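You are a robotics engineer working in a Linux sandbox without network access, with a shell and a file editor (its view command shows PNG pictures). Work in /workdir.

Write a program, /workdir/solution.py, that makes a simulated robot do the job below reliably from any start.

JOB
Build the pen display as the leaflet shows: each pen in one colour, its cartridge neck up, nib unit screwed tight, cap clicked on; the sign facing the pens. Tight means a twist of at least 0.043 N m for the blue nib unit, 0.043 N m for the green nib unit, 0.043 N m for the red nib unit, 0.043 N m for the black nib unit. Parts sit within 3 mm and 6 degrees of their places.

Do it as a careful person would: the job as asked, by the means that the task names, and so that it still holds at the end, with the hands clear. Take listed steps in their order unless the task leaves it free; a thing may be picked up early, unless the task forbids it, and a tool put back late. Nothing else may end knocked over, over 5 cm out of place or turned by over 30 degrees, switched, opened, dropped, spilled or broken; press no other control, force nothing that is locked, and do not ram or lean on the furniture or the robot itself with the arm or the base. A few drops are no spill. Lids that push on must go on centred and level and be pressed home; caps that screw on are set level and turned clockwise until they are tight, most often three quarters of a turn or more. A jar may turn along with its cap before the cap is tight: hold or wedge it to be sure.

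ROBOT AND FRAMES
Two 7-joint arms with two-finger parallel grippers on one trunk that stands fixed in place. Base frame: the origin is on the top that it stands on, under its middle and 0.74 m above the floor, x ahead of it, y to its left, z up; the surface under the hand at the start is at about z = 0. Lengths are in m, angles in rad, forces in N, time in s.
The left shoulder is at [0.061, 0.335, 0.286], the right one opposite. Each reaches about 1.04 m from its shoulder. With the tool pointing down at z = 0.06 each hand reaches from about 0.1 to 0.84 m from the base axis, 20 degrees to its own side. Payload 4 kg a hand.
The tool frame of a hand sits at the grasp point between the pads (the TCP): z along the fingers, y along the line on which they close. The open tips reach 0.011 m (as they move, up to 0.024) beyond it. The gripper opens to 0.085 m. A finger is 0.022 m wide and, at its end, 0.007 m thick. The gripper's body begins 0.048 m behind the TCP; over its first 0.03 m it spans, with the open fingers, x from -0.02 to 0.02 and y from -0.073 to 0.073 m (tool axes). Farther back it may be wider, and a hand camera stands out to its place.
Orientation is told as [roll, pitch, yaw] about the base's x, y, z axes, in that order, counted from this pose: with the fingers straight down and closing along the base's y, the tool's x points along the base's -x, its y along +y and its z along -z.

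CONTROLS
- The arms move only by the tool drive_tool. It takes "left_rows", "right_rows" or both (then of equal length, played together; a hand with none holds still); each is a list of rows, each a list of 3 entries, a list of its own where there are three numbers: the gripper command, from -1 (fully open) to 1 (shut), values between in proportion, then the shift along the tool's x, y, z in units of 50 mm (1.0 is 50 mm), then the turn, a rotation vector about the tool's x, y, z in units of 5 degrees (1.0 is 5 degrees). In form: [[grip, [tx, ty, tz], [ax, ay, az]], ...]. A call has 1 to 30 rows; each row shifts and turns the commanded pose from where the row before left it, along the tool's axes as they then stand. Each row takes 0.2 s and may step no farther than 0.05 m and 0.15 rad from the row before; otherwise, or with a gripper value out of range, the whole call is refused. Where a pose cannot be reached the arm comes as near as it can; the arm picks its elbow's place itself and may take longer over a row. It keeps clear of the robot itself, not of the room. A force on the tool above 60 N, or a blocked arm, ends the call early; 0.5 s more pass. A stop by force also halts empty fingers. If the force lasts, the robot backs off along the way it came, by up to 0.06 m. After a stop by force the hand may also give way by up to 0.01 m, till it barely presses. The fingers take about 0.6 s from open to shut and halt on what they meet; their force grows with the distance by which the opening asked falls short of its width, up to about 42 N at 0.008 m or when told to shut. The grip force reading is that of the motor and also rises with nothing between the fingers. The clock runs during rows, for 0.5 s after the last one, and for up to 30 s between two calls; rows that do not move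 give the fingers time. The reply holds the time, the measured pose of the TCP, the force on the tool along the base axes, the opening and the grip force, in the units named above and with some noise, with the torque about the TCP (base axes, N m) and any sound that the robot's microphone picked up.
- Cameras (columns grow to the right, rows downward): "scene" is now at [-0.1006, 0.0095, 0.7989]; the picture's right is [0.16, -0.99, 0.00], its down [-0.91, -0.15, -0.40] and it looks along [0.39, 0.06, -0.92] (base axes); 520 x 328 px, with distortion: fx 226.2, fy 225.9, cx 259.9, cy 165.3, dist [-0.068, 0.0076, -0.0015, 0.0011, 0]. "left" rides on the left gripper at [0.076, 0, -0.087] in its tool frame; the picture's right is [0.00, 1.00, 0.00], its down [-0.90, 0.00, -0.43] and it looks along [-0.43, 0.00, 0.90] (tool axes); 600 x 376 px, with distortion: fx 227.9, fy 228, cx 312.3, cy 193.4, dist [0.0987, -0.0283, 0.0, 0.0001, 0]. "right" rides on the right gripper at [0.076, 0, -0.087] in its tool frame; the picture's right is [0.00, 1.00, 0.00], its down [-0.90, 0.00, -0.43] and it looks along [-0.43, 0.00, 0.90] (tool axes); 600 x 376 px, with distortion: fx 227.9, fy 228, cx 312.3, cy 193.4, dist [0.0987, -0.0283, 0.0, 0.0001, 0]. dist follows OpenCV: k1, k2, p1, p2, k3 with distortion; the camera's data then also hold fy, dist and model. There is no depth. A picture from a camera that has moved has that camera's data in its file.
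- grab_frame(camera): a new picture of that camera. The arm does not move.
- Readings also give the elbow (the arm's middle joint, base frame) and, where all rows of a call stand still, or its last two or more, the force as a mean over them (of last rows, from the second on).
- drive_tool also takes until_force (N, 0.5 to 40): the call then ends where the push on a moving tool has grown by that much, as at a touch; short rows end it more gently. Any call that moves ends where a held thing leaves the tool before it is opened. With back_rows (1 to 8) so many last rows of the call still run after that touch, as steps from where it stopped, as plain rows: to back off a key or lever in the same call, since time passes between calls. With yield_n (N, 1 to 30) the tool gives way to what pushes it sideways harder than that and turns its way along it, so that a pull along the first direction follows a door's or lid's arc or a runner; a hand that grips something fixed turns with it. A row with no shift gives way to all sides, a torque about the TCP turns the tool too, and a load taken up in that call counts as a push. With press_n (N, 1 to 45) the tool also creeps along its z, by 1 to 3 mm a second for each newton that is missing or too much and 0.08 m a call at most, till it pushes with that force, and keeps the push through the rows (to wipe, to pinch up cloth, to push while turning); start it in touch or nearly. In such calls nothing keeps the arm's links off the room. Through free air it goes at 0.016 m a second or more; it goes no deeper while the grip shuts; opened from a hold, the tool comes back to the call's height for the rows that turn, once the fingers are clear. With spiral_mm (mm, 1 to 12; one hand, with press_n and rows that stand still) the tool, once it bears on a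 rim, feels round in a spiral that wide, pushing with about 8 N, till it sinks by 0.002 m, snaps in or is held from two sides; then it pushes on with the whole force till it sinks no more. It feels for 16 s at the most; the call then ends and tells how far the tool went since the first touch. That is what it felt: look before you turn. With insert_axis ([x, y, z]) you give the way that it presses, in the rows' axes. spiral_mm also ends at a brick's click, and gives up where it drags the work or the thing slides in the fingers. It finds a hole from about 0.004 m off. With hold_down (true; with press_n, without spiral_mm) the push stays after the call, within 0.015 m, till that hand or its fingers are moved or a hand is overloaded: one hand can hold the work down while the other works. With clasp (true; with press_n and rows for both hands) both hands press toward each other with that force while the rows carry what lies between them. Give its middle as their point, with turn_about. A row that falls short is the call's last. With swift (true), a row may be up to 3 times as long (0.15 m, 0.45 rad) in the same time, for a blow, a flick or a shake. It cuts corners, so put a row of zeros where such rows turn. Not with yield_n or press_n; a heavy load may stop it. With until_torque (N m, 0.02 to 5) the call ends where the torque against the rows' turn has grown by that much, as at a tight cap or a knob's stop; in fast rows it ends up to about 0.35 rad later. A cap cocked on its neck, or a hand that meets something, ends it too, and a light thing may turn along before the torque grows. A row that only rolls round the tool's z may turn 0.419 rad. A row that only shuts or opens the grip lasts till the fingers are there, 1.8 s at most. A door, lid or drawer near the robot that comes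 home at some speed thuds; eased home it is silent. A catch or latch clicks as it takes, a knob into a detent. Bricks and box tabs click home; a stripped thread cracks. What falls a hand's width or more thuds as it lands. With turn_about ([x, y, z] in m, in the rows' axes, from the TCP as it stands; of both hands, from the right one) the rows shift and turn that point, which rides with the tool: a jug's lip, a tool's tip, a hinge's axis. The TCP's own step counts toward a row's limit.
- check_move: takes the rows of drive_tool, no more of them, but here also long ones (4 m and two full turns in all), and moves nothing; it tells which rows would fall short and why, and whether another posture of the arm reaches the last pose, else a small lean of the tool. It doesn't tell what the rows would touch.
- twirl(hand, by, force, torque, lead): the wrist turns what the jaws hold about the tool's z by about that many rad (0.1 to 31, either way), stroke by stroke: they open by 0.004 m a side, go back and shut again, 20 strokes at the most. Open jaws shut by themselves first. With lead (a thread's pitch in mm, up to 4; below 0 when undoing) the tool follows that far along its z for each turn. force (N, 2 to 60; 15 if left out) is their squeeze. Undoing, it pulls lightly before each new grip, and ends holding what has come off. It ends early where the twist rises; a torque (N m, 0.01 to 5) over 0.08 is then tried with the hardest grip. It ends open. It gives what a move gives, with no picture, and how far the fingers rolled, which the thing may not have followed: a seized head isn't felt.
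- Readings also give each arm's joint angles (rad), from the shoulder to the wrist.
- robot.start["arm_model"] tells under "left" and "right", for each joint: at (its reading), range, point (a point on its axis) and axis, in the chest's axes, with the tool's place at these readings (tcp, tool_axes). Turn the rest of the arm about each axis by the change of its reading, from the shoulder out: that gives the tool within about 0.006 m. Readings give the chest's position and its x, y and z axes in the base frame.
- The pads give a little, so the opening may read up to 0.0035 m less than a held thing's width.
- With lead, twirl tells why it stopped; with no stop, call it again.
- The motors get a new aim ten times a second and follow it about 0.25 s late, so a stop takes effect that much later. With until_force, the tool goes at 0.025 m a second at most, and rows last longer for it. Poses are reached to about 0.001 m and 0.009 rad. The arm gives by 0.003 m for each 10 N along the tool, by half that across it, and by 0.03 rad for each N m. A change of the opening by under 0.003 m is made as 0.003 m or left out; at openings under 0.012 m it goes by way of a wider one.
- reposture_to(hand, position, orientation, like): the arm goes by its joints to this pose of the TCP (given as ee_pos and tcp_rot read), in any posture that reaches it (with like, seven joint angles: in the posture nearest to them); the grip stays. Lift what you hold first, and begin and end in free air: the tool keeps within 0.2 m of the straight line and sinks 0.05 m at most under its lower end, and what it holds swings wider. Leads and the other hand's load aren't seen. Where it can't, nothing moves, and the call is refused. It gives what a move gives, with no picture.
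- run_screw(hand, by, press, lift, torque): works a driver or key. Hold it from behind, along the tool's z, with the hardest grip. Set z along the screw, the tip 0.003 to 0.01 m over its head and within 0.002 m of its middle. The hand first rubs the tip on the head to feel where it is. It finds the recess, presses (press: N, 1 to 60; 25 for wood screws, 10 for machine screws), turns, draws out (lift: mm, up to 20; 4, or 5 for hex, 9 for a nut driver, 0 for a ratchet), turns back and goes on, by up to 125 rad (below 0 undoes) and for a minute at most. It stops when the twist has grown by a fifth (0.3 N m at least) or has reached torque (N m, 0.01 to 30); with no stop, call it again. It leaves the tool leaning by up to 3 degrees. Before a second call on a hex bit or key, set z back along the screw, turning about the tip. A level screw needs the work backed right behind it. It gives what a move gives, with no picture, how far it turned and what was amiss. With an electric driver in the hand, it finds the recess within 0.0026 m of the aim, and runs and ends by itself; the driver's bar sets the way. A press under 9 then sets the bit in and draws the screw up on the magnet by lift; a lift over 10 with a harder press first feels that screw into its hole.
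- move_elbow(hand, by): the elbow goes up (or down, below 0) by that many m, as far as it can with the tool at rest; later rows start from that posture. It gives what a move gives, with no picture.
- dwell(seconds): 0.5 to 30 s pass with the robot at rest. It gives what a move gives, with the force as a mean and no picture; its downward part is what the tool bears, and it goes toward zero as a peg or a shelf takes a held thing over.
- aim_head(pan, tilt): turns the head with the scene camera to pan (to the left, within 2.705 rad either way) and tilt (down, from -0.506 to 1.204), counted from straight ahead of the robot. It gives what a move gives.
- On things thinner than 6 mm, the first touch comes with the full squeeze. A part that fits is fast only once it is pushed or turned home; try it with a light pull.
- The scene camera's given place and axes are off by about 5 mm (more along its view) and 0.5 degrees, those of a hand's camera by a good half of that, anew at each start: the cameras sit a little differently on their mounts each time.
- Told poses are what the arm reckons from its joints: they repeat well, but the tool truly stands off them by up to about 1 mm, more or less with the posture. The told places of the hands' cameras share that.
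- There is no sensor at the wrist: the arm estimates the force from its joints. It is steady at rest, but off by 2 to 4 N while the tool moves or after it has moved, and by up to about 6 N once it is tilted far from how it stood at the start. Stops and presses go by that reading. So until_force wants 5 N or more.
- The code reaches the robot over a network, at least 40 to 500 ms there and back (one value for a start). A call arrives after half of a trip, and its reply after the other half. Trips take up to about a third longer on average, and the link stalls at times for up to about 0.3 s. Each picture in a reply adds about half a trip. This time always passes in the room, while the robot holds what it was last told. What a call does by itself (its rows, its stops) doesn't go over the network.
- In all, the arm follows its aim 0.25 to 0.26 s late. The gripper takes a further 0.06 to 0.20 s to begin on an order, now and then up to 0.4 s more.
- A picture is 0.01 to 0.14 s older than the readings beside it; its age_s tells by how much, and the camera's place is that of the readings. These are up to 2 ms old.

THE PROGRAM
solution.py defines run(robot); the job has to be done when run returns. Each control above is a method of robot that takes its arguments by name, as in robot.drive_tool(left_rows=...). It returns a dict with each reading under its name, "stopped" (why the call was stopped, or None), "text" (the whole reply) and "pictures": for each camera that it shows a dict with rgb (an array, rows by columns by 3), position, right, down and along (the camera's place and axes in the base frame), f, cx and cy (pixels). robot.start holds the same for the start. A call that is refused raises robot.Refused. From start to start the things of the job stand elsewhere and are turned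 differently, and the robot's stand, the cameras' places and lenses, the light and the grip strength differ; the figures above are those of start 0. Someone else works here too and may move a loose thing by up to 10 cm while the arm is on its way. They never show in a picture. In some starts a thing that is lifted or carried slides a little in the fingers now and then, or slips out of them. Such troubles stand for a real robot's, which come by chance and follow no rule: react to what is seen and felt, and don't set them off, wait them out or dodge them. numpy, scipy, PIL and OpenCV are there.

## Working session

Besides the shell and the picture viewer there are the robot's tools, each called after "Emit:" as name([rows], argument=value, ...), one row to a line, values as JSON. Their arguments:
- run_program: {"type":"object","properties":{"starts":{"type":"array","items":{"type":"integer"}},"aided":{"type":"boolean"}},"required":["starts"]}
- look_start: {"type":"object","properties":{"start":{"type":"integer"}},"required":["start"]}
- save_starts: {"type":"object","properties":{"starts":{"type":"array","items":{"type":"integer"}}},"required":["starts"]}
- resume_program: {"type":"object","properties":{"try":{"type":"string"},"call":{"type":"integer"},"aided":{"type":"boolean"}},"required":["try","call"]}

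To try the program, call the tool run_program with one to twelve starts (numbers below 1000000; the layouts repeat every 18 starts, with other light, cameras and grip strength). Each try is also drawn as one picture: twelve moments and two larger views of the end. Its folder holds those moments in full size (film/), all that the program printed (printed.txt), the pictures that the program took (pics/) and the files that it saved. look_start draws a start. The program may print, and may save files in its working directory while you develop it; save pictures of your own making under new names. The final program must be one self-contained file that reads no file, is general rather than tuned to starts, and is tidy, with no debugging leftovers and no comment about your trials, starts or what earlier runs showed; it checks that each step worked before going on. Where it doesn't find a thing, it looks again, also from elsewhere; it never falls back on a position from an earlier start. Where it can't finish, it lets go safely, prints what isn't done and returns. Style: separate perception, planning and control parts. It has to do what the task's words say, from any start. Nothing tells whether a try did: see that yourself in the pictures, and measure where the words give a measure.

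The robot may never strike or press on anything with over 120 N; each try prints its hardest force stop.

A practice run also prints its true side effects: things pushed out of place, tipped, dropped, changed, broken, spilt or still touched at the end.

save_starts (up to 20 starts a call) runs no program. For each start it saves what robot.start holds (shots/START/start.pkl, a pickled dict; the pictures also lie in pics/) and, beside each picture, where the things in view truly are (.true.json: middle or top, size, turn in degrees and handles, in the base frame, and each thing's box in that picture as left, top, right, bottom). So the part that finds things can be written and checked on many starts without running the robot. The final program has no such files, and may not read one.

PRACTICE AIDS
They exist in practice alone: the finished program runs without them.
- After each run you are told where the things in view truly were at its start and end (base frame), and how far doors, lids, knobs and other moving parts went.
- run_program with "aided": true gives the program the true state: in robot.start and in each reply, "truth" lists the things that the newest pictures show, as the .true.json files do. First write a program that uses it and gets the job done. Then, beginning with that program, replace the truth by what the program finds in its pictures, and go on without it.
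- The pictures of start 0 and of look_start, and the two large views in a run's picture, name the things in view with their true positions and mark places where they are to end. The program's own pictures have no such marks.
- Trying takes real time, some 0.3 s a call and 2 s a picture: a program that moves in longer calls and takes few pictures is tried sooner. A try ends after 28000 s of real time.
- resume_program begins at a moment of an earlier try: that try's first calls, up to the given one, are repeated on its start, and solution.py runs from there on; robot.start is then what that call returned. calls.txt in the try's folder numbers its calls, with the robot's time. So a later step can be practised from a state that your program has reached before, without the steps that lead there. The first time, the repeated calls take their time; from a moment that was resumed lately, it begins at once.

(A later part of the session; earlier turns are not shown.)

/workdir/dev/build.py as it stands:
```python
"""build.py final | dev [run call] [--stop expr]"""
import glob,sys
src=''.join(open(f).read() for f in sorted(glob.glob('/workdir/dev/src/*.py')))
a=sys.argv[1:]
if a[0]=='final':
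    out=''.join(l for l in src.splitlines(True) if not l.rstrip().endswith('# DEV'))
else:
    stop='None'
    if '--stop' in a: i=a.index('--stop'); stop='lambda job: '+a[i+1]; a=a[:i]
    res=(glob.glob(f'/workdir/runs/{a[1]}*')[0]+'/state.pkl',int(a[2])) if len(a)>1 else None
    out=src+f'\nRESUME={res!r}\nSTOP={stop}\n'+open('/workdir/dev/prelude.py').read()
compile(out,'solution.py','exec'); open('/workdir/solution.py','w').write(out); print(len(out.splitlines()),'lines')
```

Emit:
resume_program(try="026_start147", call=593, aided=true)

```text
start 147: the program ran to its end; ended at 1043 s after 14 calls; force stops 0; side effects: none; picture: runs/029_start147/film.png
truly, at the start (base frame, m): pen stand middle [0.288, -0.171, 0.015], turned -1.0 degrees; blue pen barrel middle [0.335, 0.055, 0.049], turned -90.0 degrees; green pen barrel middle [0.335, 0.155, 0.049], turned -90.0 degrees; red pen barrel middle [0.335, 0.005, 0.049], turned -90.0 degrees; red ink cartridge middle [0.283, 0.155, 0.043], turned -90.0 degrees; black pen barrel middle [0.335, 0.105, 0.049], turned -90.0 degrees; purple ink bottle middle [0.268, -0.552, 0.041], turned -152.0 degrees; orange ink bottle middle [0.383, -0.365, 0.041], turned -103.0 degrees; pen sign middle [0.393, 0.08, 0.061], turned -90.0 degrees; blue nib unit middle [0.351, -0.313, 0.006], turned -131.0 degrees; blue pen cap middle [0.319, -0.417, 0.021], turned 145.0 degrees; green nib unit middle [0.299, -0.461, 0.018], turned -136.0 degrees; green pen cap middle [0.335, -0.375, 0.036], turned 90.0 degrees; red nib unit middle [0.234, -0.37, 0.011], turned -75.0 degrees; red pen cap middle [0.341, -0.569, 0.016], turned -127.0 degrees; black nib unit middle [0.269, -0.328, 0.011], turned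 61.0 degrees
truly, at the end (base frame, m): pen stand middle [0.288, -0.171, 0.015], turned -1.0 degrees; blue pen barrel middle [0.216, -0.2, 0.051], turned -61.0 degrees; green pen barrel middle [0.264, -0.2, 0.051], turned -121.0 degrees; green ink cartridge middle [0.264, -0.2, 0.071], turned -90.0 degrees; red pen barrel middle [0.311, -0.201, 0.051], turned -120.0 degrees; red ink cartridge middle [0.311, -0.201, 0.071], turned -55.0 degrees; black pen barrel middle [0.36, -0.202, 0.051], turned -61.0 degrees; black ink cartridge middle [0.359, -0.202, 0.071], turned -90.0 degrees; purple ink bottle middle [0.268, -0.552, 0.041], turned -152.0 degrees; orange ink bottle middle [0.383, -0.365, 0.041], turned -103.0 degrees; pen sign middle [0.393, 0.08, 0.061], turned -90.0 degrees; blue nib unit middle [0.216, -0.2, 0.118], turned 48.0 degrees; blue pen cap middle [0.319, -0.417, 0.021], turned 145.0 degrees; green nib unit middle [0.299, -0.461, 0.018], turned -136.0 degrees; green pen cap middle [0.335, -0.375, 0.036], turned 90.0 degrees; red nib unit middle [0.234, -0.37, 0.011], turned -75.0 degrees
start [-0.1  0.1] h 7.6 F [ 0.9 -0.9  1.7] nib [ 1. -2. 69.] t2 cart - barrel [ 215. -199.   51.] t0
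circle 1.5 [0.2 0.2] h 7.5 F [ 0.2 -0.8  5.7] nib [ 0. -2. 69.] t2 cart - barrel [ 216. -199.   51.] t1
circle 1.5 [ 0.4 -0.2] h 7.5 F [ 0.1 -1.3  5.8] nib [ 0. -2. 69.] t2 cart - barrel [ 216. -200.   51.] t1
open [ 0.4 -0.2] h 7.5 F [-0.1 -1.4  1.1] nib [ 0.  0. 67.] t0 cart - barrel [ 216. -200.   51.] t0
away [0.7 0.9] h 77.9 F [ 0.   0.7 -0.2] nib [ 0.  0. 67.] t0 cart - barrel [ 216. -200.   51.] t0
```

```bash
cd /workdir; export OMP_NUM_THREADS=1 OPENBLAS_NUM_THREADS=1; python dev/exp.py 026_start145 651 red dev/b1.txt
```

```text
2771 lines
```

Emit:
resume_program(try="026_start145", call=651, aided=true)

```text
start 145: the program ran to its end; ended at 1012 s after 14 calls; force stops 0; side effects: none; picture: runs/030_start145/film.png
truly, at the start (base frame, m): pen stand middle [0.198, 0.124, 0.015], turned 5.0 degrees; blue pen barrel middle [0.235, 0.305, 0.049], turned -90.0 degrees; green pen barrel middle [0.235, 0.405, 0.049], turned -90.0 degrees; red pen barrel middle [0.235, 0.255, 0.049], turned -90.0 degrees; red ink cartridge middle [0.183, 0.405, 0.043], turned -90.0 degrees; black pen barrel middle [0.235, 0.355, 0.049], turned -90.0 degrees; purple ink bottle middle [0.307, -0.211, 0.041], turned -153.0 degrees; orange ink bottle middle [0.357, -0.099, 0.016], turned 90.0 degrees; pen sign middle [0.293, 0.33, 0.061], turned -90.0 degrees; blue nib unit middle [0.317, -0.301, 0.018], turned 29.0 degrees; blue pen cap middle [0.191, -0.112, 0.021], turned 42.0 degrees; green nib unit middle [0.181, -0.258, 0.018], turned -128.0 degrees; green pen cap middle [0.159, -0.169, 0.021], turned 130.0 degrees; red nib unit middle [0.271, -0.063, 0.006], turned -127.0 degrees; red pen cap middle [0.275, -0.318, 0.017], turned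 -41.0 degrees; black nib unit middle [0.135, -0.266, 0.006], turned -161.0 degrees
truly, at the end (base frame, m): pen stand middle [0.198, 0.124, 0.015], turned 5.0 degrees; blue pen barrel middle [0.129, 0.088, 0.051], turned -115.0 degrees; blue ink cartridge middle [0.129, 0.089, 0.071], turned -115.0 degrees; green pen barrel middle [0.177, 0.092, 0.051], turned 126.0 degrees; green ink cartridge middle [0.177, 0.092, 0.071], turned -26.0 degrees; red pen barrel middle [0.225, 0.096, 0.051], turned -55.0 degrees; red ink cartridge middle [0.225, 0.096, 0.071], turned -127.0 degrees; black pen barrel middle [0.272, 0.1, 0.051], turned -55.0 degrees; black ink cartridge middle [0.272, 0.1, 0.071], turned -25.0 degrees; purple ink bottle middle [0.307, -0.211, 0.041], turned -153.0 degrees; orange ink bottle middle [0.357, -0.099, 0.016], turned 90.0 degrees; pen sign middle [0.293, 0.33, 0.061], turned -90.0 degrees; blue nib unit middle [0.317, -0.301, 0.018], turned 29.0 degrees; blue pen cap middle [0.191, -0.112, 0.021], turned 42.0 degrees; green nib unit middle [0.181, -0.258, 0.018], turned -128.0 degrees; green pen cap middle [0.159, -0.169, 0.021], turned 130.0 degrees
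start [0.  0.1] h 7.4 F [ 0.9 -1.2  1.7] nib [-1. -2. 69.] t0 cart [ 0.  0. 20.] t1 barrel [225.  96.  51.] t0
circle 1.5 [0.7 0. ] h 7.1 F [ 0.8 -1.1  6.1] nib [-1. -2. 69.] t0 cart [ 0.  0. 19.] t1 barrel [225.  96.  51.] t1
circle 1.5 [0.1 0.2] h 7.3 F [ 1.4 -0.2  3.4] nib [-1. -2. 69.] t0 cart [ 0.  0. 20.] t1 barrel [225.  96.  51.] t0
open [0.3 0.2] h 6.1 F [ 0.6 -2.1 -0.4] nib [-1. -2. 69.] t0 cart [ 0.  0. 20.] t0 barrel [225.  96.  51.] t0
away [0.1 0.9] h 80.7 F [ 0.1 -1.4  2.1] nib [-1. -2. 69.] t0 cart [ 0.  0. 20.] t0 barrel [225.  96.  51.] t0
```

```bash
cd /workdir && ls dev dev/src && wc -l dev/src/* && cat dev/src/54_skills*
```

```text
dev:
b1.txt
build.py
c1.py
c2.py
c3.py
collect.py
collect2.py
crop.py
e1.py
e2.py
e3.py
e4.py
e5.py
e6.py
ed.py
exp.py
g1.py
g2.py
g3.py
g4.py
g5.py
g6.py
ih.py
k1.py
k2.py
kin0.py
lg.sh
lib.py
m1.py
m2.py
m3.py
met.py
mount0.pkl
mounts.pkl
p1.py
p2.py
p3.py
p4.py
prelude.py
rv.py
sc_40.pkl
sc_43.pkl
sc_45.pkl
sc_46.pkl
sc_47.pkl
sc_48.pkl
sc_49.pkl
sc_51.pkl
sc_52.pkl
sc_53.pkl
sc_55.pkl
scene0.pkl
scene1.pkl
scene10.pkl
scene11.pkl
scene12.pkl
scene13.pkl
scene14.pkl
scene15.pkl
scene16.pkl
scene17.pkl
scene19.pkl
scene2.pkl
scene3.pkl
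scene4.pkl
scene5.pkl
scene6.pkl
scene7.pkl
scene8.pkl
scene9.pkl
sheet.py
show.py
sm.sh
src
src_015
src_016
src_020
src_021
src_024
src_025
src_026
sv.py
t.py
top.py
why.py
xlib.py

dev/src:
00_head.py
10_shapes.py
20_views.py
22_edges.py
24_parts.py
28_scene.py
40_kinematics.py
42_routes.py
44_grasps.py
50_control.py
52_eyes.py
54_skills.py
60_job.py
   114 dev/src/00_head.py
   252 dev/src/10_shapes.py
   156 dev/src/20_views.py
   164 dev/src/22_edges.py
   230 dev/src/24_parts.py
   280 dev/src/28_scene.py
   106 dev/src/40_kinematics.py
   127 dev/src/42_routes.py
   429 dev/src/44_grasps.py
   165 dev/src/50_control.py
   163 dev/src/52_eyes.py
   386 dev/src/54_skills.py
   126 dev/src/60_job.py
  2698 total


HOVER, ASIDE = 30 * MM, 22 * MM                 # where a part waits, over and beside its seat, for a last look
WELL_IN, JUST_IN = 8.5 * MM, 10 * MM            # how far above its seat a part that has gone in may come to a stop
SNUG, POOR = 1.5 * MM, 16                       # the room and the cost at which a grasp becomes doubtful
ROLLING_PRELOAD = 3 * MM                        # the arm's give that bears on a part while it is rolled
TIGHT = 0.1                                     # N m, well over the 0.043 that is asked for
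CLICK_FORCES = (12, 19, 26, 33, 40, 45, 45)     # N, tried in turn
THREAD_LEAD, THREAD_TURNS = 2 * MM, 3
PROBES = [0 * X] + [radius * MM * heading(angle * DEG) for radius, angles in (
    (1.2, (0, 180, 90, 270)), (1.9, (45, 225, 135, 315)), (2.8, (0, 180, 90, 270))) for angle in angles]


class Worker(Lookout):
    """The skills of the two hands."""

    def __init__(self, robot):
        super().__init__(robot)
        self.tried = {part: [] for part in self.scene.parts}    # the tool's poses that were used on each part
        self.clicked, self.board_shifts_left = set(), 8

    def grasps(self, part, *ignored):
        return plan_grasps(self.hands, part, self.scene.seat(part), self.scene.known(part, *ignored), self.tried[part])

    def approaches(self, part, *ignored):
        """The best grasps of a part or, if it is hemmed in, every so often the best ways to draw it out."""
        grasps = self.grasps(part, *ignored)
        cramped = not grasps or (grasps[0].room < SNUG or grasps[0].cost > POOR) and len(self.tried[part]) % 3
        if cramped and axis(part.pose)[2] < 0.5 and part.kind is not SIGN:
            return plan_drags(self.hands, part, self.scene.known(part, *ignored), self.tried[part]) or grasps
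        return grasps

    def in_the_way(self, part):
        """A loose part that lies over a part's seat, or is easily taken and makes it hard to get at; or None."""
        def trouble(*ignored):
            return min((option.cost + 3 * isinstance(option, Drag) for option in self.approaches(part, *ignored)),
                       default=np.inf)

        def roomy(thing):
            return any(grasp.room >= SNUG for grasp in self.grasps(thing)[:1])

        over_seat = transform(self.scene.seat(part), np.outer(np.linspace(0, part.kind.length, 10), Z))
        for other in self.scene.loose():
            if other is not part and other.clearance(over_seat).min() < part.shape.high[0] + 8 * MM:
                return other
        if roomy(part):
            return None
        near = [other for other in self.scene.loose() if other is not part and other.kind is not SIGN
                and np.linalg.norm(other.centre - part.centre) < 0.07 and roomy(other)]
        troubles = {None: trouble() - 3, **{other: trouble(other) for other in near}} if near else {None: 0}
        return min(troubles, key=troubles.get)

    def spread(self, hand, approach):
        """Sets the opening that an approach needs, clear of all things."""
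        gap = approach.grip.opening if isinstance(approach, Grasp) else 0
        if clearance(transform(hand.pose, tool_points(round(gap / MM), False)), self.scene.known(), AMPLE) < AMPLE:
            hand.rise(STAND_OFF)
        hand.open(gap)

    def come_near(self, hand, outer, inner):
        """Goes to a pose in front of a part, unless the hand is about there already; False if there is no way."""
        there = hand.off(outer) < 12 * MM and hand.can_follow(interpolate(hand.pose, inner))
        return there or self.reach(hand, outer, [inner])

    def pick(self, part):
        """Goes near a part and looks at it afresh; then picks it up, or else makes room around it."""
        options, views = self.approaches(part), []
        if (not options or options[0].cost > POOR or len(self.tried[part]) > 4) and self.shift_board(part):
            return None
        if not options:
            self.scene.doubt(part)
            self.look_around(part.last_seen)
            raise Setback(f'no way was found to take hold of the {part.name}')
        hand = options[0].hand
        self.park(hand.other)
        self.spread(hand, options[0])
        if not part.carrier:
            views += self.look(hand, [part.centre], 0.17, [origin(options[0].stand_off @ CAMERA_IN_TOOL) - part.centre])
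        if not any(self.reach(hand, option.stand_off, [option.tool]) for option in options if option.hand is hand):
            self.tried[part] += [option.tool for option in options if option.hand is hand][:4]
            raise Setback(f'there was no way to the {part.name}')
        views.append(hand.view())
        self.scene.review(part.centre, views, part)
        if not self.scene.confirm(part, views):
            self.look_around(part.last_seen)
            raise Setback(f'the {part.name} was not where it had been seen')
        options = self.approaches(part)
        for option in options:
            handy = option.hand is hand and option.cost < options[0].cost + 4
            if handy and self.come_near(hand, option.stand_off, option.tool):
                self.tried[part].append(option.tool)
                self.spread(hand, option)
                return self.take(part, option) if isinstance(option, Grasp) else self.draw_out(part, option)
        raise Setback(f'the {part.name} called for another approach')

    def take(self, part, grasp):
        """Closes the fingers on a part, checks its width and lifts it."""
        hand, tool, grip = grasp.hand, grasp.tool, grasp.grip
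        note('take', part.name, hand.name, grasp.cost, grasp.room / MM, grip.cost, grip.opening / MM)  # DEV
        hand.settle(tool @ shift(-Z * 35 * MM), axis(tool))
        if hand.feel(tool, 8) and distance(hand.pose, tool) > 2 * MM:
            hand.withdraw()
            raise Setback(f'the fingers met something on the way to the {part.name}')
        hand.open(0)
        note('shut', hand.gap / MM, grip.width / MM, origin(inverse(tool) @ hand.pose) / MM)  # DEV
        if not max(grip.width - 5.7 * MM, EMPTY_GAP) < hand.gap < grip.width + 5.7 * MM:
            hand.open(grip.opening)
            hand.withdraw()
            self.scene.doubt(part)
            self.look_around(part.last_seen)
            raise Setback(f'the fingers did not close on the {part.name}')
        way_out = axis(part.pose) if axis(part.pose)[2] > 0.9 else -axis(tool)
        part.put(hand.pose @ gripped(inverse(hand.pose) @ part.pose, part.kind, hand.gap), hand)
        hand.held = part
        self.scene.doubts[part].clear()
        hand.line(shift(0.09 * way_out) @ hand.pose, 0.02)

    def draw_out(self, part, drag):
        """Rolls or pushes a part that lies against something toward the open."""
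        hand, tool = drag.hand, drag.tool
        hand.settle(tool @ shift(-Z * 14 * MM), axis(tool))
        for _ in range(2):
            touched = hand.feel(tool @ shift(Z * 8 * MM * drag.rolling))
            if down := origin(inverse(tool) @ hand.pose)[2] > -3 * MM:
                break
        note('drag', part.name, hand.name, drag.rolling, drag.cost, drag.move / MM, touched, origin(inverse(tool) @ hand.pose) / MM)  # DEV
        if down and touched >= drag.rolling:
            hand.line(hand.pose @ shift(Z * ROLLING_PRELOAD * drag.rolling))
            hand.line(shift(drag.stroke) @ hand.pose, 2.5 * MM, until_force=15)
            part.put(shift(drag.move / 2) @ part.pose)
        hand.withdraw()
        part.lose()
        self.look_around(part.last_seen)

    def shift_board(self, part):
        """Slides the peg board a little away from a part that it hems in; False if that can't be done."""
        def plan(hands):
            return plan_board_shifts(hands, part, board, self.board_home, scene.known(part, board))

        scene, board = self.scene, self.scene.board
        if not self.board_shifts_left or part.carrier or rides(part, board) or not (options := plan(self.hands)):
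            return False
        self.board_shifts_left -= 1
        hand = options[0].hand
        self.park(hand.other)
        if not any(self.reach(hand, option.stand_off, [option.tool]) for option in options if option.hand is hand):
            return False
        scene.follow(board, [hand.view()])
        drag = next((drag for drag in plan([hand]) if self.come_near(hand, drag.stand_off, drag.tool)), None)
        if drag is None:
            return False
        hand.open(PEG_GAP)
        hand.settle(drag.tool @ shift(-Z * 20 * MM))
        hand.feel(drag.tool, 8)
        hand.open(0)
        start = hand.pose
        if abs(hand.gap - PEG_WIDTH) < 3 * MM:
            hand.line(shift(drag.stroke) @ start, 2.5 * MM, until_force=15)
            for thing in [other for other in scene.loose() if rides(other, board)] + [board]:
                thing.put(shift((origin(hand.pose) - origin(start)) * [1, 1, 0]) @ thing.pose)
        note('board', hand.name, hand.gap / MM, drag.move / MM, (origin(hand.pose) - origin(start)) / MM)  # DEV
        moved = distance(hand.pose, start) > 5 * MM
        hand.open(PEG_GAP)
        hand.withdraw()
        part.lose()
        self.look_around(part.last_seen)
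        if not moved:
            raise Setback('the peg board did not move')
        return True

    def hand_over(self, giver):
        """Passes a part that is held from the side to the other hand, which takes it by its upper end."""
        part, taker = giver.held, giver.other
        self.look_across(giver)
        if (relative := takeover(part.kind, part.place, giver.gap)) is None:
            return
        width = top_grip(part.kind)[1]
        taker.withdraw()
        taker.open(width + 14 * MM)
        if not self.reach(giver, offering(giver)):
            raise Setback(f'the {part.name} could not be held out')
        tools = sorted((giver.pose @ relative @ turn(Z * roll) for roll in (0, np.pi)),
                       key=lambda tool: awkwardness(taker, tool))
        tool = next((tool for tool in tools if self.reach(taker, tool @ shift(-Z * 0.065), [tool])), None)
        if tool is None:
            raise Setback(f'the {taker.name} hand could not get to the {part.name}')
        taker.settle(tool @ shift(-Z * 38 * MM), axis(tool))
        if taker.feel(tool, 8) and distance(taker.pose, tool) > 5 * MM:
            taker.withdraw()
            raise Setback(f'the {taker.name} hand met something on the way to the {part.name}')
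        taker.open(0)
        note('shut', taker.gap / MM, width / MM, origin(inverse(tool) @ taker.pose) / MM)  # DEV
        if not width - 4 * MM < taker.gap < width + 5.7 * MM:
            taker.open(width + 14 * MM)
            taker.withdraw()
            raise Setback(f'the {taker.name} hand did not get hold of the {part.name}')
        part.put(taker.pose @ gripped(inverse(taker.pose) @ part.pose, part.kind, taker.gap), taker)
        giver.held, taker.held = None, part
        giver.open(giver.gap + 25 * MM)
        giver.withdraw()

    def set_down(self, hand):
        """Puts what a hand holds down on a free bit of the table."""
        part = hand.held
        self.park(hand.other)
        for tool in free_places(hand, self.scene.known(part)):
            if self.reach(hand, shift(Z * STAND_OFF) @ tool, [tool]):
                hand.line(shift(Z * 15 * MM) @ tool)
                hand.feel(shift(-Z * 4 * MM) @ tool)
                part.put(part.pose)
                hand.open(hand.gap + 14 * MM)
                hand.withdraw()
                return
        raise Setback(f'there was no free place for the {part.name}')

    def put_away(self, hand):
        """Frees a hand. The sign goes back into the rack: on the table it would fall flat and be lost."""
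        part, rack = hand.held, self.scene.rack
        if part.kind is not SIGN:
            return self.set_down(hand)
        self.look_across(hand)
        self.park(hand.other)
        tools = [slot @ inverse(part.place) for slot, carrier in self.scene.usual_places(part) if carrier is rack]
        tool = min(tools, key=lambda tool: constraint(hand, tool))
        if not self.reach(hand, shift(Z * STAND_OFF) @ tool, [tool]):
            raise Setback(f'there was no way back to the rack for the {part.name}')
        self.lower_into_slot(hand, shift(Z * (RACK_TOP - RACK_FLOOR - SIGN.entry + SIGN.seat)) @ tool)
        if hand.above(tool) > JUST_IN / 2:
            hand.rise(STAND_OFF)
            raise Setback(f'the {part.name} did not go back into the rack')
        part.put(tool @ part.place, rack)
        hand.open(hand.gap + 12 * MM)
        hand.withdraw()

    def hover(self, hands, part, place, opening):
        """Brings a hand over a seat as if it held the part at a place in its fingers, and looks at the seat afresh.

        Gives the hand, its view, and the pose in which it would have the part at the seat.
        """
        scene, kind = self.scene, part.kind
        above = shift(Z * (kind.entry - kind.seat + HOVER))
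        for hand, yaw in seatings(hands, kind, scene.seat(part), place, opening, scene.known(part)):
            self.park(hand.other)
            tool = scene.seat(part) @ turn(Z * yaw) @ inverse(place)
            if any(self.reach(hand, above @ tool @ shift(Y * aside), [tool]) for aside in (ASIDE, -ASIDE, 0)):
                view = hand.view()
                if not scene.follow(scene.stand, [view]):
                    self.recover_stand()
                    raise Setback('the stand was not where it had been seen')
                if kind in (CARTRIDGE, NIB, CAP):
                    scene.follow_barrel(part.colour, view)
                fresh = scene.seat(part) @ turn(Z * yaw) @ inverse(place)
                note('hover', hand.name, (origin(fresh) - origin(tool)) / MM)  # DEV
                if distance(fresh, tool) > 10 * MM:
                    raise Setback('the stand had been moved')
                return hand, view, fresh
        raise Setback(f'there was no way to the place of the {part.name}')

    def set_in(self, hand):
        """Lowers the part that a hand holds upright into its seat and lets go of it."""
        part, kind = hand.held, hand.held.kind
        part.place = gripped(part.place, kind, hand.gap, (-1) ** len(self.tried[part]))
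        for _ in range(3):
            self.inspect(hand)
            _, view, tool = self.hover([hand], part, part.place, hand.gap + 12 * MM)
            seat = tool @ part.place
            if kind is SIGN or confirm_held(part, view):
                break
        tool, hand.heard = seat @ inverse(part.place), ''
        self.tried[part].append(tool)
        self.scene.delivered.add(part)
        if kind is SIGN:
            self.lower_into_slot(hand, tool)
        else:
            hand.settle(shift(Z * (kind.entry - kind.seat + 4 * MM)) @ tool)
            (self.lower_into_hole if kind in (BARREL, BOTTLE) else self.lower_onto_pen)(hand, tool)
        if hand.above(tool) > JUST_IN:
            hand.rise(kind.entry - kind.seat + HOVER - hand.above(tool))
            raise Setback(f'the {part.name} did not go in')
        if 'snap' in hand.heard:
            self.clicked.add(part)
        part.put(shift(Z * THREAD_LEAD * THREAD_TURNS * (kind is NIB)) @ self.scene.seat(part), self.scene.stand)
        hand.open(hand.gap + 12 * MM)
        hand.withdraw()

    @staticmethod
    def lower_into_hole(hand, tool):
        """Feels a part down into a hole of the stand, and rubs round for the hole if it lands on the rim."""
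        hand.feel(shift(-Z * 3 * MM) @ tool)
        note('lowered', hand.held.name, (origin(hand.pose) - origin(tool)) / MM, hand.gap / MM)  # DEV
        if hand.above(tool) > JUST_IN:
            hand.wait(2, press_n=8, spiral_mm=3, insert_axis=(-hand.pose[2, :3]).tolist())
            note('spiral', (origin(hand.pose) - origin(tool)) / MM)  # DEV

    @staticmethod
    def lower_onto_pen(hand, tool):
        """Feels a part down onto a pen. The pen would lean along with rubbing, so the part is lifted between tries.

        A cartridge is only tried on its barrel's rim: farther out it could go down beside the barrel.
        """
        kind = hand.held.kind
        enough = kind.entry - kind.seat - 4 * MM if kind is CARTRIDGE else 0
        for attempt, aside in enumerate(PROBES[:5] if kind is CARTRIDGE else PROBES):
            if attempt:
                hand.rise(4 * MM)
                hand.line(shift(aside + Z * (hand.above(tool) + 2 * MM)) @ tool)
            hand.feel(shift(aside - Z * 3 * MM) @ tool)
            note('lowered', hand.held.name, aside / MM, (origin(hand.pose) - origin(tool)) / MM)  # DEV
            if hand.above(tool) < max(enough, WELL_IN if attempt < 4 else JUST_IN):
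                break

    def lower_into_slot(self, hand, tool):
        """Leads the sign into its slot by one lower corner, and levels it with that corner at the slot's end."""
        def at(*way):
            return corner_first(tool @ sign.place, *way) @ inverse(sign.place)

        def room(pose):
            body = transform(pose, tool_points(3, False))
            return min(hand.arm.ease(pose), clearance(body, self.scene.known(sign), 0.03))

        sign = hand.held
        side = max((1, -1), key=lambda side: room(at(side, 15, 0, -8, 15)))
        hand.settle(at(side, 15, 0, -8, 26))
        for across in (0, 0.9, -0.9, 1.7, -1.7, 0.4, -0.4, 2.5, -2.5, 3.3, -3.3):
            if across:
                hand.rise(4 * MM)
                hand.line(at(side, 15, across, -8, 27))
            hand.feel(at(side, 15, across, -8, 14))
            note('corner', side, across, (origin(hand.pose) - origin(at(side, 15, 0, -8, 0))) / MM)  # DEV
            if hand.above(at(side, 15, across, -8, 14)) < 4 * MM:
                levelling = zip((12, 9, 6, 4, 2, 0), (-5, -2, 0, 1, 1.5, 1.5))
                hand.move([at(side, tilt, across, along, 14) for tilt, along in levelling], until_force=12)
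                note('levelled', (origin(hand.pose) - origin(tool)) / MM, rotation_of(inverse(tool) @ hand.pose) / DEG)  # DEV
                hand.feel(at(side, 0, across, 0.5, -3), 8)
                note('lowered', (origin(hand.pose) - origin(tool)) / MM)  # DEV
                break

    def screw(self, nib):
        """Screws a nib unit that sits on its barrel tight: until the twist has risen twice in a row."""
        grip, width = top_grip(NIB)
        hand, _, tool = self.hover(self.hands, nib, inverse(grip), width + 12 * MM)
        hand.open(width + 12 * MM)
        height = origin(nib.pose)[2] - origin(self.scene.seat(nib))[2]
        hand.settle(shift(Z * (height + 25 * MM)) @ tool)
        if hand.feel(shift(Z * height) @ tool, 8) and hand.above(tool) > height + 3 * MM:
            hand.withdraw()
            raise Setback(f'the fingers met something on the way to the {nib.name}')
        nib.put(self.scene.seat(nib), self.scene.stand)
        stops, left = 0, 2 * np.pi * THREAD_TURNS + 2
        for _ in range(6):
            reply = hand.call('twirl', hand=hand.name, by=max(left, 3), force=20, torque=TIGHT, lead=THREAD_LEAD / MM)
            rolled, twisted = reply['fingers rolled'], 'twist' in (reply['stopped'] or '')
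            note('twirl', rolled, reply['stopped'], hand.gap / MM, (origin(hand.pose) - origin(tool)) / MM)  # DEV
            left, stops = left - rolled, (stops + 1 if rolled < 0.5 else 1) * twisted
            if stops == 2 or hand.gap < width + 4 * MM:
                break
        hand.command = 1 - 2 * hand.gap / OPEN_GAP
        hand.withdraw()
        if hand.gap < width + 4 * MM:
            self.scene.doubt(nib)
        if stops < 2:
            raise Setback(f'the {nib.name} did not come tight')

    def press(self, part):
        """Feels for a part's top with the shut fingertips and presses it home, a cap until it clicks."""
        place = inverse(pose_along(Z * (part.kind.length + fingertip(0)), -Z, Y))
        hand, _, tool = self.hover(self.hands, part, place, 0)
        hand.open(0)
        hand.settle(shift(Z * (JUST_IN + 4 * MM)) @ tool)
        hand.heard = ''
        if not hand.feel(shift(-Z * 6 * MM) @ tool):
            hand.rise(STAND_OFF)
            self.scene.doubt(part)
            raise Setback(f'the {part.name} was not felt in its place')
        clicks = part.kind is CAP and part not in self.clicked
        for force in CLICK_FORCES if clicks else CLICK_FORCES[:1]:
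            if 'snap' not in hand.heard and (clicks or hand.above(tool) > 2 * MM):
                hand.move([shift(Z * hand.above(tool)) @ tool] * 8, press_n=force)
                note('press', force, hand.heard, (origin(hand.pose) - origin(tool)) / MM)  # DEV
        height = hand.above(tool)
        note('pressed', part.name, height / MM)  # DEV
        if 'snap' in hand.heard:
            self.clicked.add(part)
        hand.rise(STAND_OFF)
        if height > 3 * MM or part.kind is CAP and part not in self.clicked:
            raise Setback(f'the {part.name} did not go home')
```

```bash
cd /workdir && cat dev/src/50_control* && cat dev/exp.py && cat dev/b1.txt
```

```text
# ======================================================================================================
# Control
# ======================================================================================================

TOOL_DOWN = np.diag([-1.0, 1, -1])
EMPTY_GAP = 1.2 * MM
ELBOW_UP = [0, 0.3, 0, 1.7, 0, 1.1, 0]


class Setback(Exception):
    """A step didn't work out. What is known is up to date, and the work can be taken up again from there."""


class Refusal(Setback):
    """The robot refused a call, and nothing has moved."""


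class Hand:
    """One arm with its gripper and camera: its readings and its elementary moves."""

    def __init__(self, robot, readings, name):
        self.robot, self.readings, self.name = robot, readings, name
        self.side = 1 if name == 'left' else -1
        self.arm = Arm(readings['arm_model'][name], np.array(readings['chest position']))
        self.home = pose_along([0.33, self.side * 0.3, 0.36], -Z, X)
        self.parking = pose_along([0.27, self.side * 0.56, 0.36], -Z, heading(self.side * 30 * DEG))
        self.mount, self.command, self.held, self.other, self.heard = Mount(), -1.0, None, None, ''

    @property
    def pose(self):
        pose = shift(self.readings[self.name + '_ee_pos'])
        pose[:3, :3] = Rotation.from_euler('xyz', self.readings[self.name + '_tcp_rot']).as_matrix() @ TOOL_DOWN
        return pose

    @property
    def joints(self):
        return np.array(self.readings[self.name + '_joint angles'])

    @property
    def gap(self):
        return float(np.clip(self.readings[self.name + '_finger_gap'], 0, OPEN_GAP))

    def call(self, control, **arguments):
        """Calls the robot, and notices if a part has left either hand meanwhile."""
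        try:
            reply = getattr(self.robot, control)(**arguments)
        except self.robot.Refused as refused:
            raise Refusal(f'the robot refused a call ({refused})') from refused
        self.readings.update(reply)
        self.heard += str(reply.get('heard', ''))
        note_reply(self, control, reply)  # DEV
        for hand in (self, self.other):
            if (part := hand.held) and hand.gap < EMPTY_GAP:
                part.lose()
                hand.open(12 * MM)
                raise Setback(f'the {part.name} slipped out of the fingers')
        return reply

    def drive(self, rows, **options):
        return self.call('drive_tool', **{self.name + '_rows': rows}, **options)

    def rows(self, poses):
        """The rows that lead from each of the poses to the next."""
        steps = [inverse(a) @ b for a, b in zip(poses, poses[1:])]
        return [[self.command, (origin(step) / 0.05).tolist(), (rotation_of(step) / (5 * DEG)).tolist()]
                for step in steps]

    def can_follow(self, poses):
        """Asks the robot whether the arm would reach all of these poses in turn."""
        poses = [self.pose] + poses[::-int(np.ceil(len(poses) / 30))][::-1]
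        try:
            text = self.robot.check_move(**{self.name + '_rows': self.rows(poses)})['text']
        except self.robot.Refused:
            return False
        if 'fall short' in text: note('  ! check', text[:170])  # DEV
        return 'fall short' not in text

    def move(self, poses, **options):
        """Drives through the poses; gives the reason if the move was stopped on the way."""
        rows = self.rows([self.pose] + poses)
        for first in range(0, len(rows), 30):
            if stopped := self.drive(rows[first:first + 30], **options)['stopped']:
                return stopped
        return None

    def line(self, goal, step=0.03, **options):
        return self.move(interpolate(self.pose, goal, step), **options)

    def off(self, goal):
        """How far the tool stands off a pose, a degree counting as a millimetre."""
        return max(distance(self.pose, goal), np.linalg.norm(rotation_of(inverse(goal) @ self.pose)) / DEG * MM)

    def above(self, pose):
        return origin(self.pose)[2] - origin(pose)[2]

    def settle(self, goal, way=-Z):
        """Comes up to a pose nearby in ever shorter moves the same way, which keeps the joints' friction the same."""
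        start = self.pose
        for back, within in ((22 * MM, 6 * MM), (11 * MM, 6 * MM), (4 * MM, 6 * MM), (0, 3 * MM)):
            stop = shift(-way * back) @ goal
            if self.line(stop, 0.02, **({'until_force': 15} if back < 10 * MM else {})):
                self.line(shift(-way * 40 * MM) @ self.pose)
                raise Setback(f'the {self.name} hand met something')
            note('   settle', (origin(self.pose) - origin(goal) + way * back) / MM, rotation_of(self.pose @ inverse(goal)) / DEG)  # DEV
            if self.off(stop) > within:
                self.move(interpolate(self.pose, shift(-way * (22 * MM - back)) @ self.pose))
                self.line(start)
                raise Setback(f'the {self.name} hand fell short')

    def feel(self, goal, force=6):
        """Goes slowly toward a pose; True if it touched something on the way."""
        return bool(self.line(goal, 2.5 * MM, until_force=force))

    def rise(self, height):
        self.line(shift(Z * height) @ self.pose, 0.02)

    def withdraw(self, length=STAND_OFF):
        """Draws the hand straight back along its fingers."""
        self.line(self.pose @ shift(-Z * length), 0.02)

    def wait(self, rows, **options):
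        return self.drive([[self.command, [0, 0, 0], [0, 0, 0]]] * rows, **options)

    def open(self, gap):
        """Lets go of whatever the hand holds and sets its opening; at zero it grips."""
        self.held, command = None, float(np.clip(1 - 2 * gap / OPEN_GAP, -1, 1))
        if command != self.command:
            self.command = command
            self.wait(1)

    def view(self):
        """A picture of the hand's camera, taken once the arm is at rest."""
        self.call('dwell', seconds=0.5)
        picture = self.robot.grab_frame(camera=self.name)['pictures'][self.name]
        return View(picture, self.mount, [(hand.pose, hand.gap) for hand in (self, self.other)])

    def travel(self, goal, things, then=()):
        """Goes to a pose on a way that is free of the things; False if there is none."""
        route = plan_route(self, goal, list(then), things)
        if route is None:
            return False
        if self.move(route) or self.off(goal) > 10 * MM:
            self.go_home()
            raise Setback(f'the {self.name} arm did not get where it was sent')
        if self.arm.lean(self.joints) > 0.5:
            self.call('move_elbow', hand=self.name, by=0.3)
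        return True

    def reposture(self, pose):
        """Brings the arm by its joints to a pose in free air, in its usual posture; False if that is refused."""
        orientation = Rotation.from_matrix(pose[:3, :3] @ TOOL_DOWN).as_euler('xyz')
        try:
            self.call('reposture_to', hand=self.name, position=origin(pose).tolist(),
                      orientation=orientation.tolist(), like=ELBOW_UP)
        except Refusal:
            return False
        return True

    def go_home(self):
        """Brings the arm back to its usual place and posture, high over the table."""
        self.rise(max(0.3 - origin(self.pose)[2], 0.02))
        if not self.reposture(self.home):
            self.line(pose_along(origin(self.home), -Z, self.pose[:3, 0] + 0.1 * X))
"""exp.py RUN CALL colour body-file : builds an experiment that starts at a touch of a nib"""
import sys,subprocess
run,call,col,body=sys.argv[1:5]
subprocess.run(['python','/workdir/dev/build.py','dev',run,call])
src=open('/workdir/solution.py').read()
src+=f'''
def run(robot):
    robot=watched(robot); job=Job(robot); DEVS['job']=job; DEVS['calls']={call}
    st=pickle.load(open(RESUME[0],'rb')); snap=[v for v in st['views'] if v[0]<={call}][-1][4]; restore(job,snap)
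    w,scene=job.worker,job.scene; nib=scene.part(NIB,'{col}'); hand=nib.carrier; barrel=scene.part(BARREL,'{col}')
    start=hand.pose; z0=origin(scene.seat(nib) @ inverse(nib.place))[2]
    def tell(tag,pic=True):
        if pic:
            hand.view(); T=DEVS['truth']; n,b,c=(T.get('{col} '+k) for k in ('nib unit','pen barrel','ink cartridge'))
            f=lambda t: f"{{(np.array(t['centre'])-b['centre'])*1000}} t{{t['tilt']}}" if t else '-'
            more=f"nib {{f(n)}} cart {{f(c)}} barrel {{np.array(b['centre'])*1000}} t{{b['tilt']}}"
        else: more=''
        _print(tag, (origin(hand.pose)-origin(start))[:2]/MM, f'h {{(origin(hand.pose)[2]-z0)/MM:.1f}} F', np.array(hand.readings[hand.name+'_wrist_force']), more)
''' + ''.join('    '+l for l in open(body))
open('/workdir/solution.py','w').write(src)
tell('start')
here=hand.pose
hand.move([here]*2+[shift(1.5*MM*heading(a*DEG)) @ here for a in range(0,361,45)]+[here], press_n=6); tell('circle 1.5')
here=hand.pose
hand.move([here]*2+[shift(1.5*MM*heading(a*DEG)) @ here for a in range(0,361,45)]+[here], press_n=6); tell('circle 1.5')
hand.open(hand.gap+12*MM); tell('open')
hand.withdraw(); tell('away')
```

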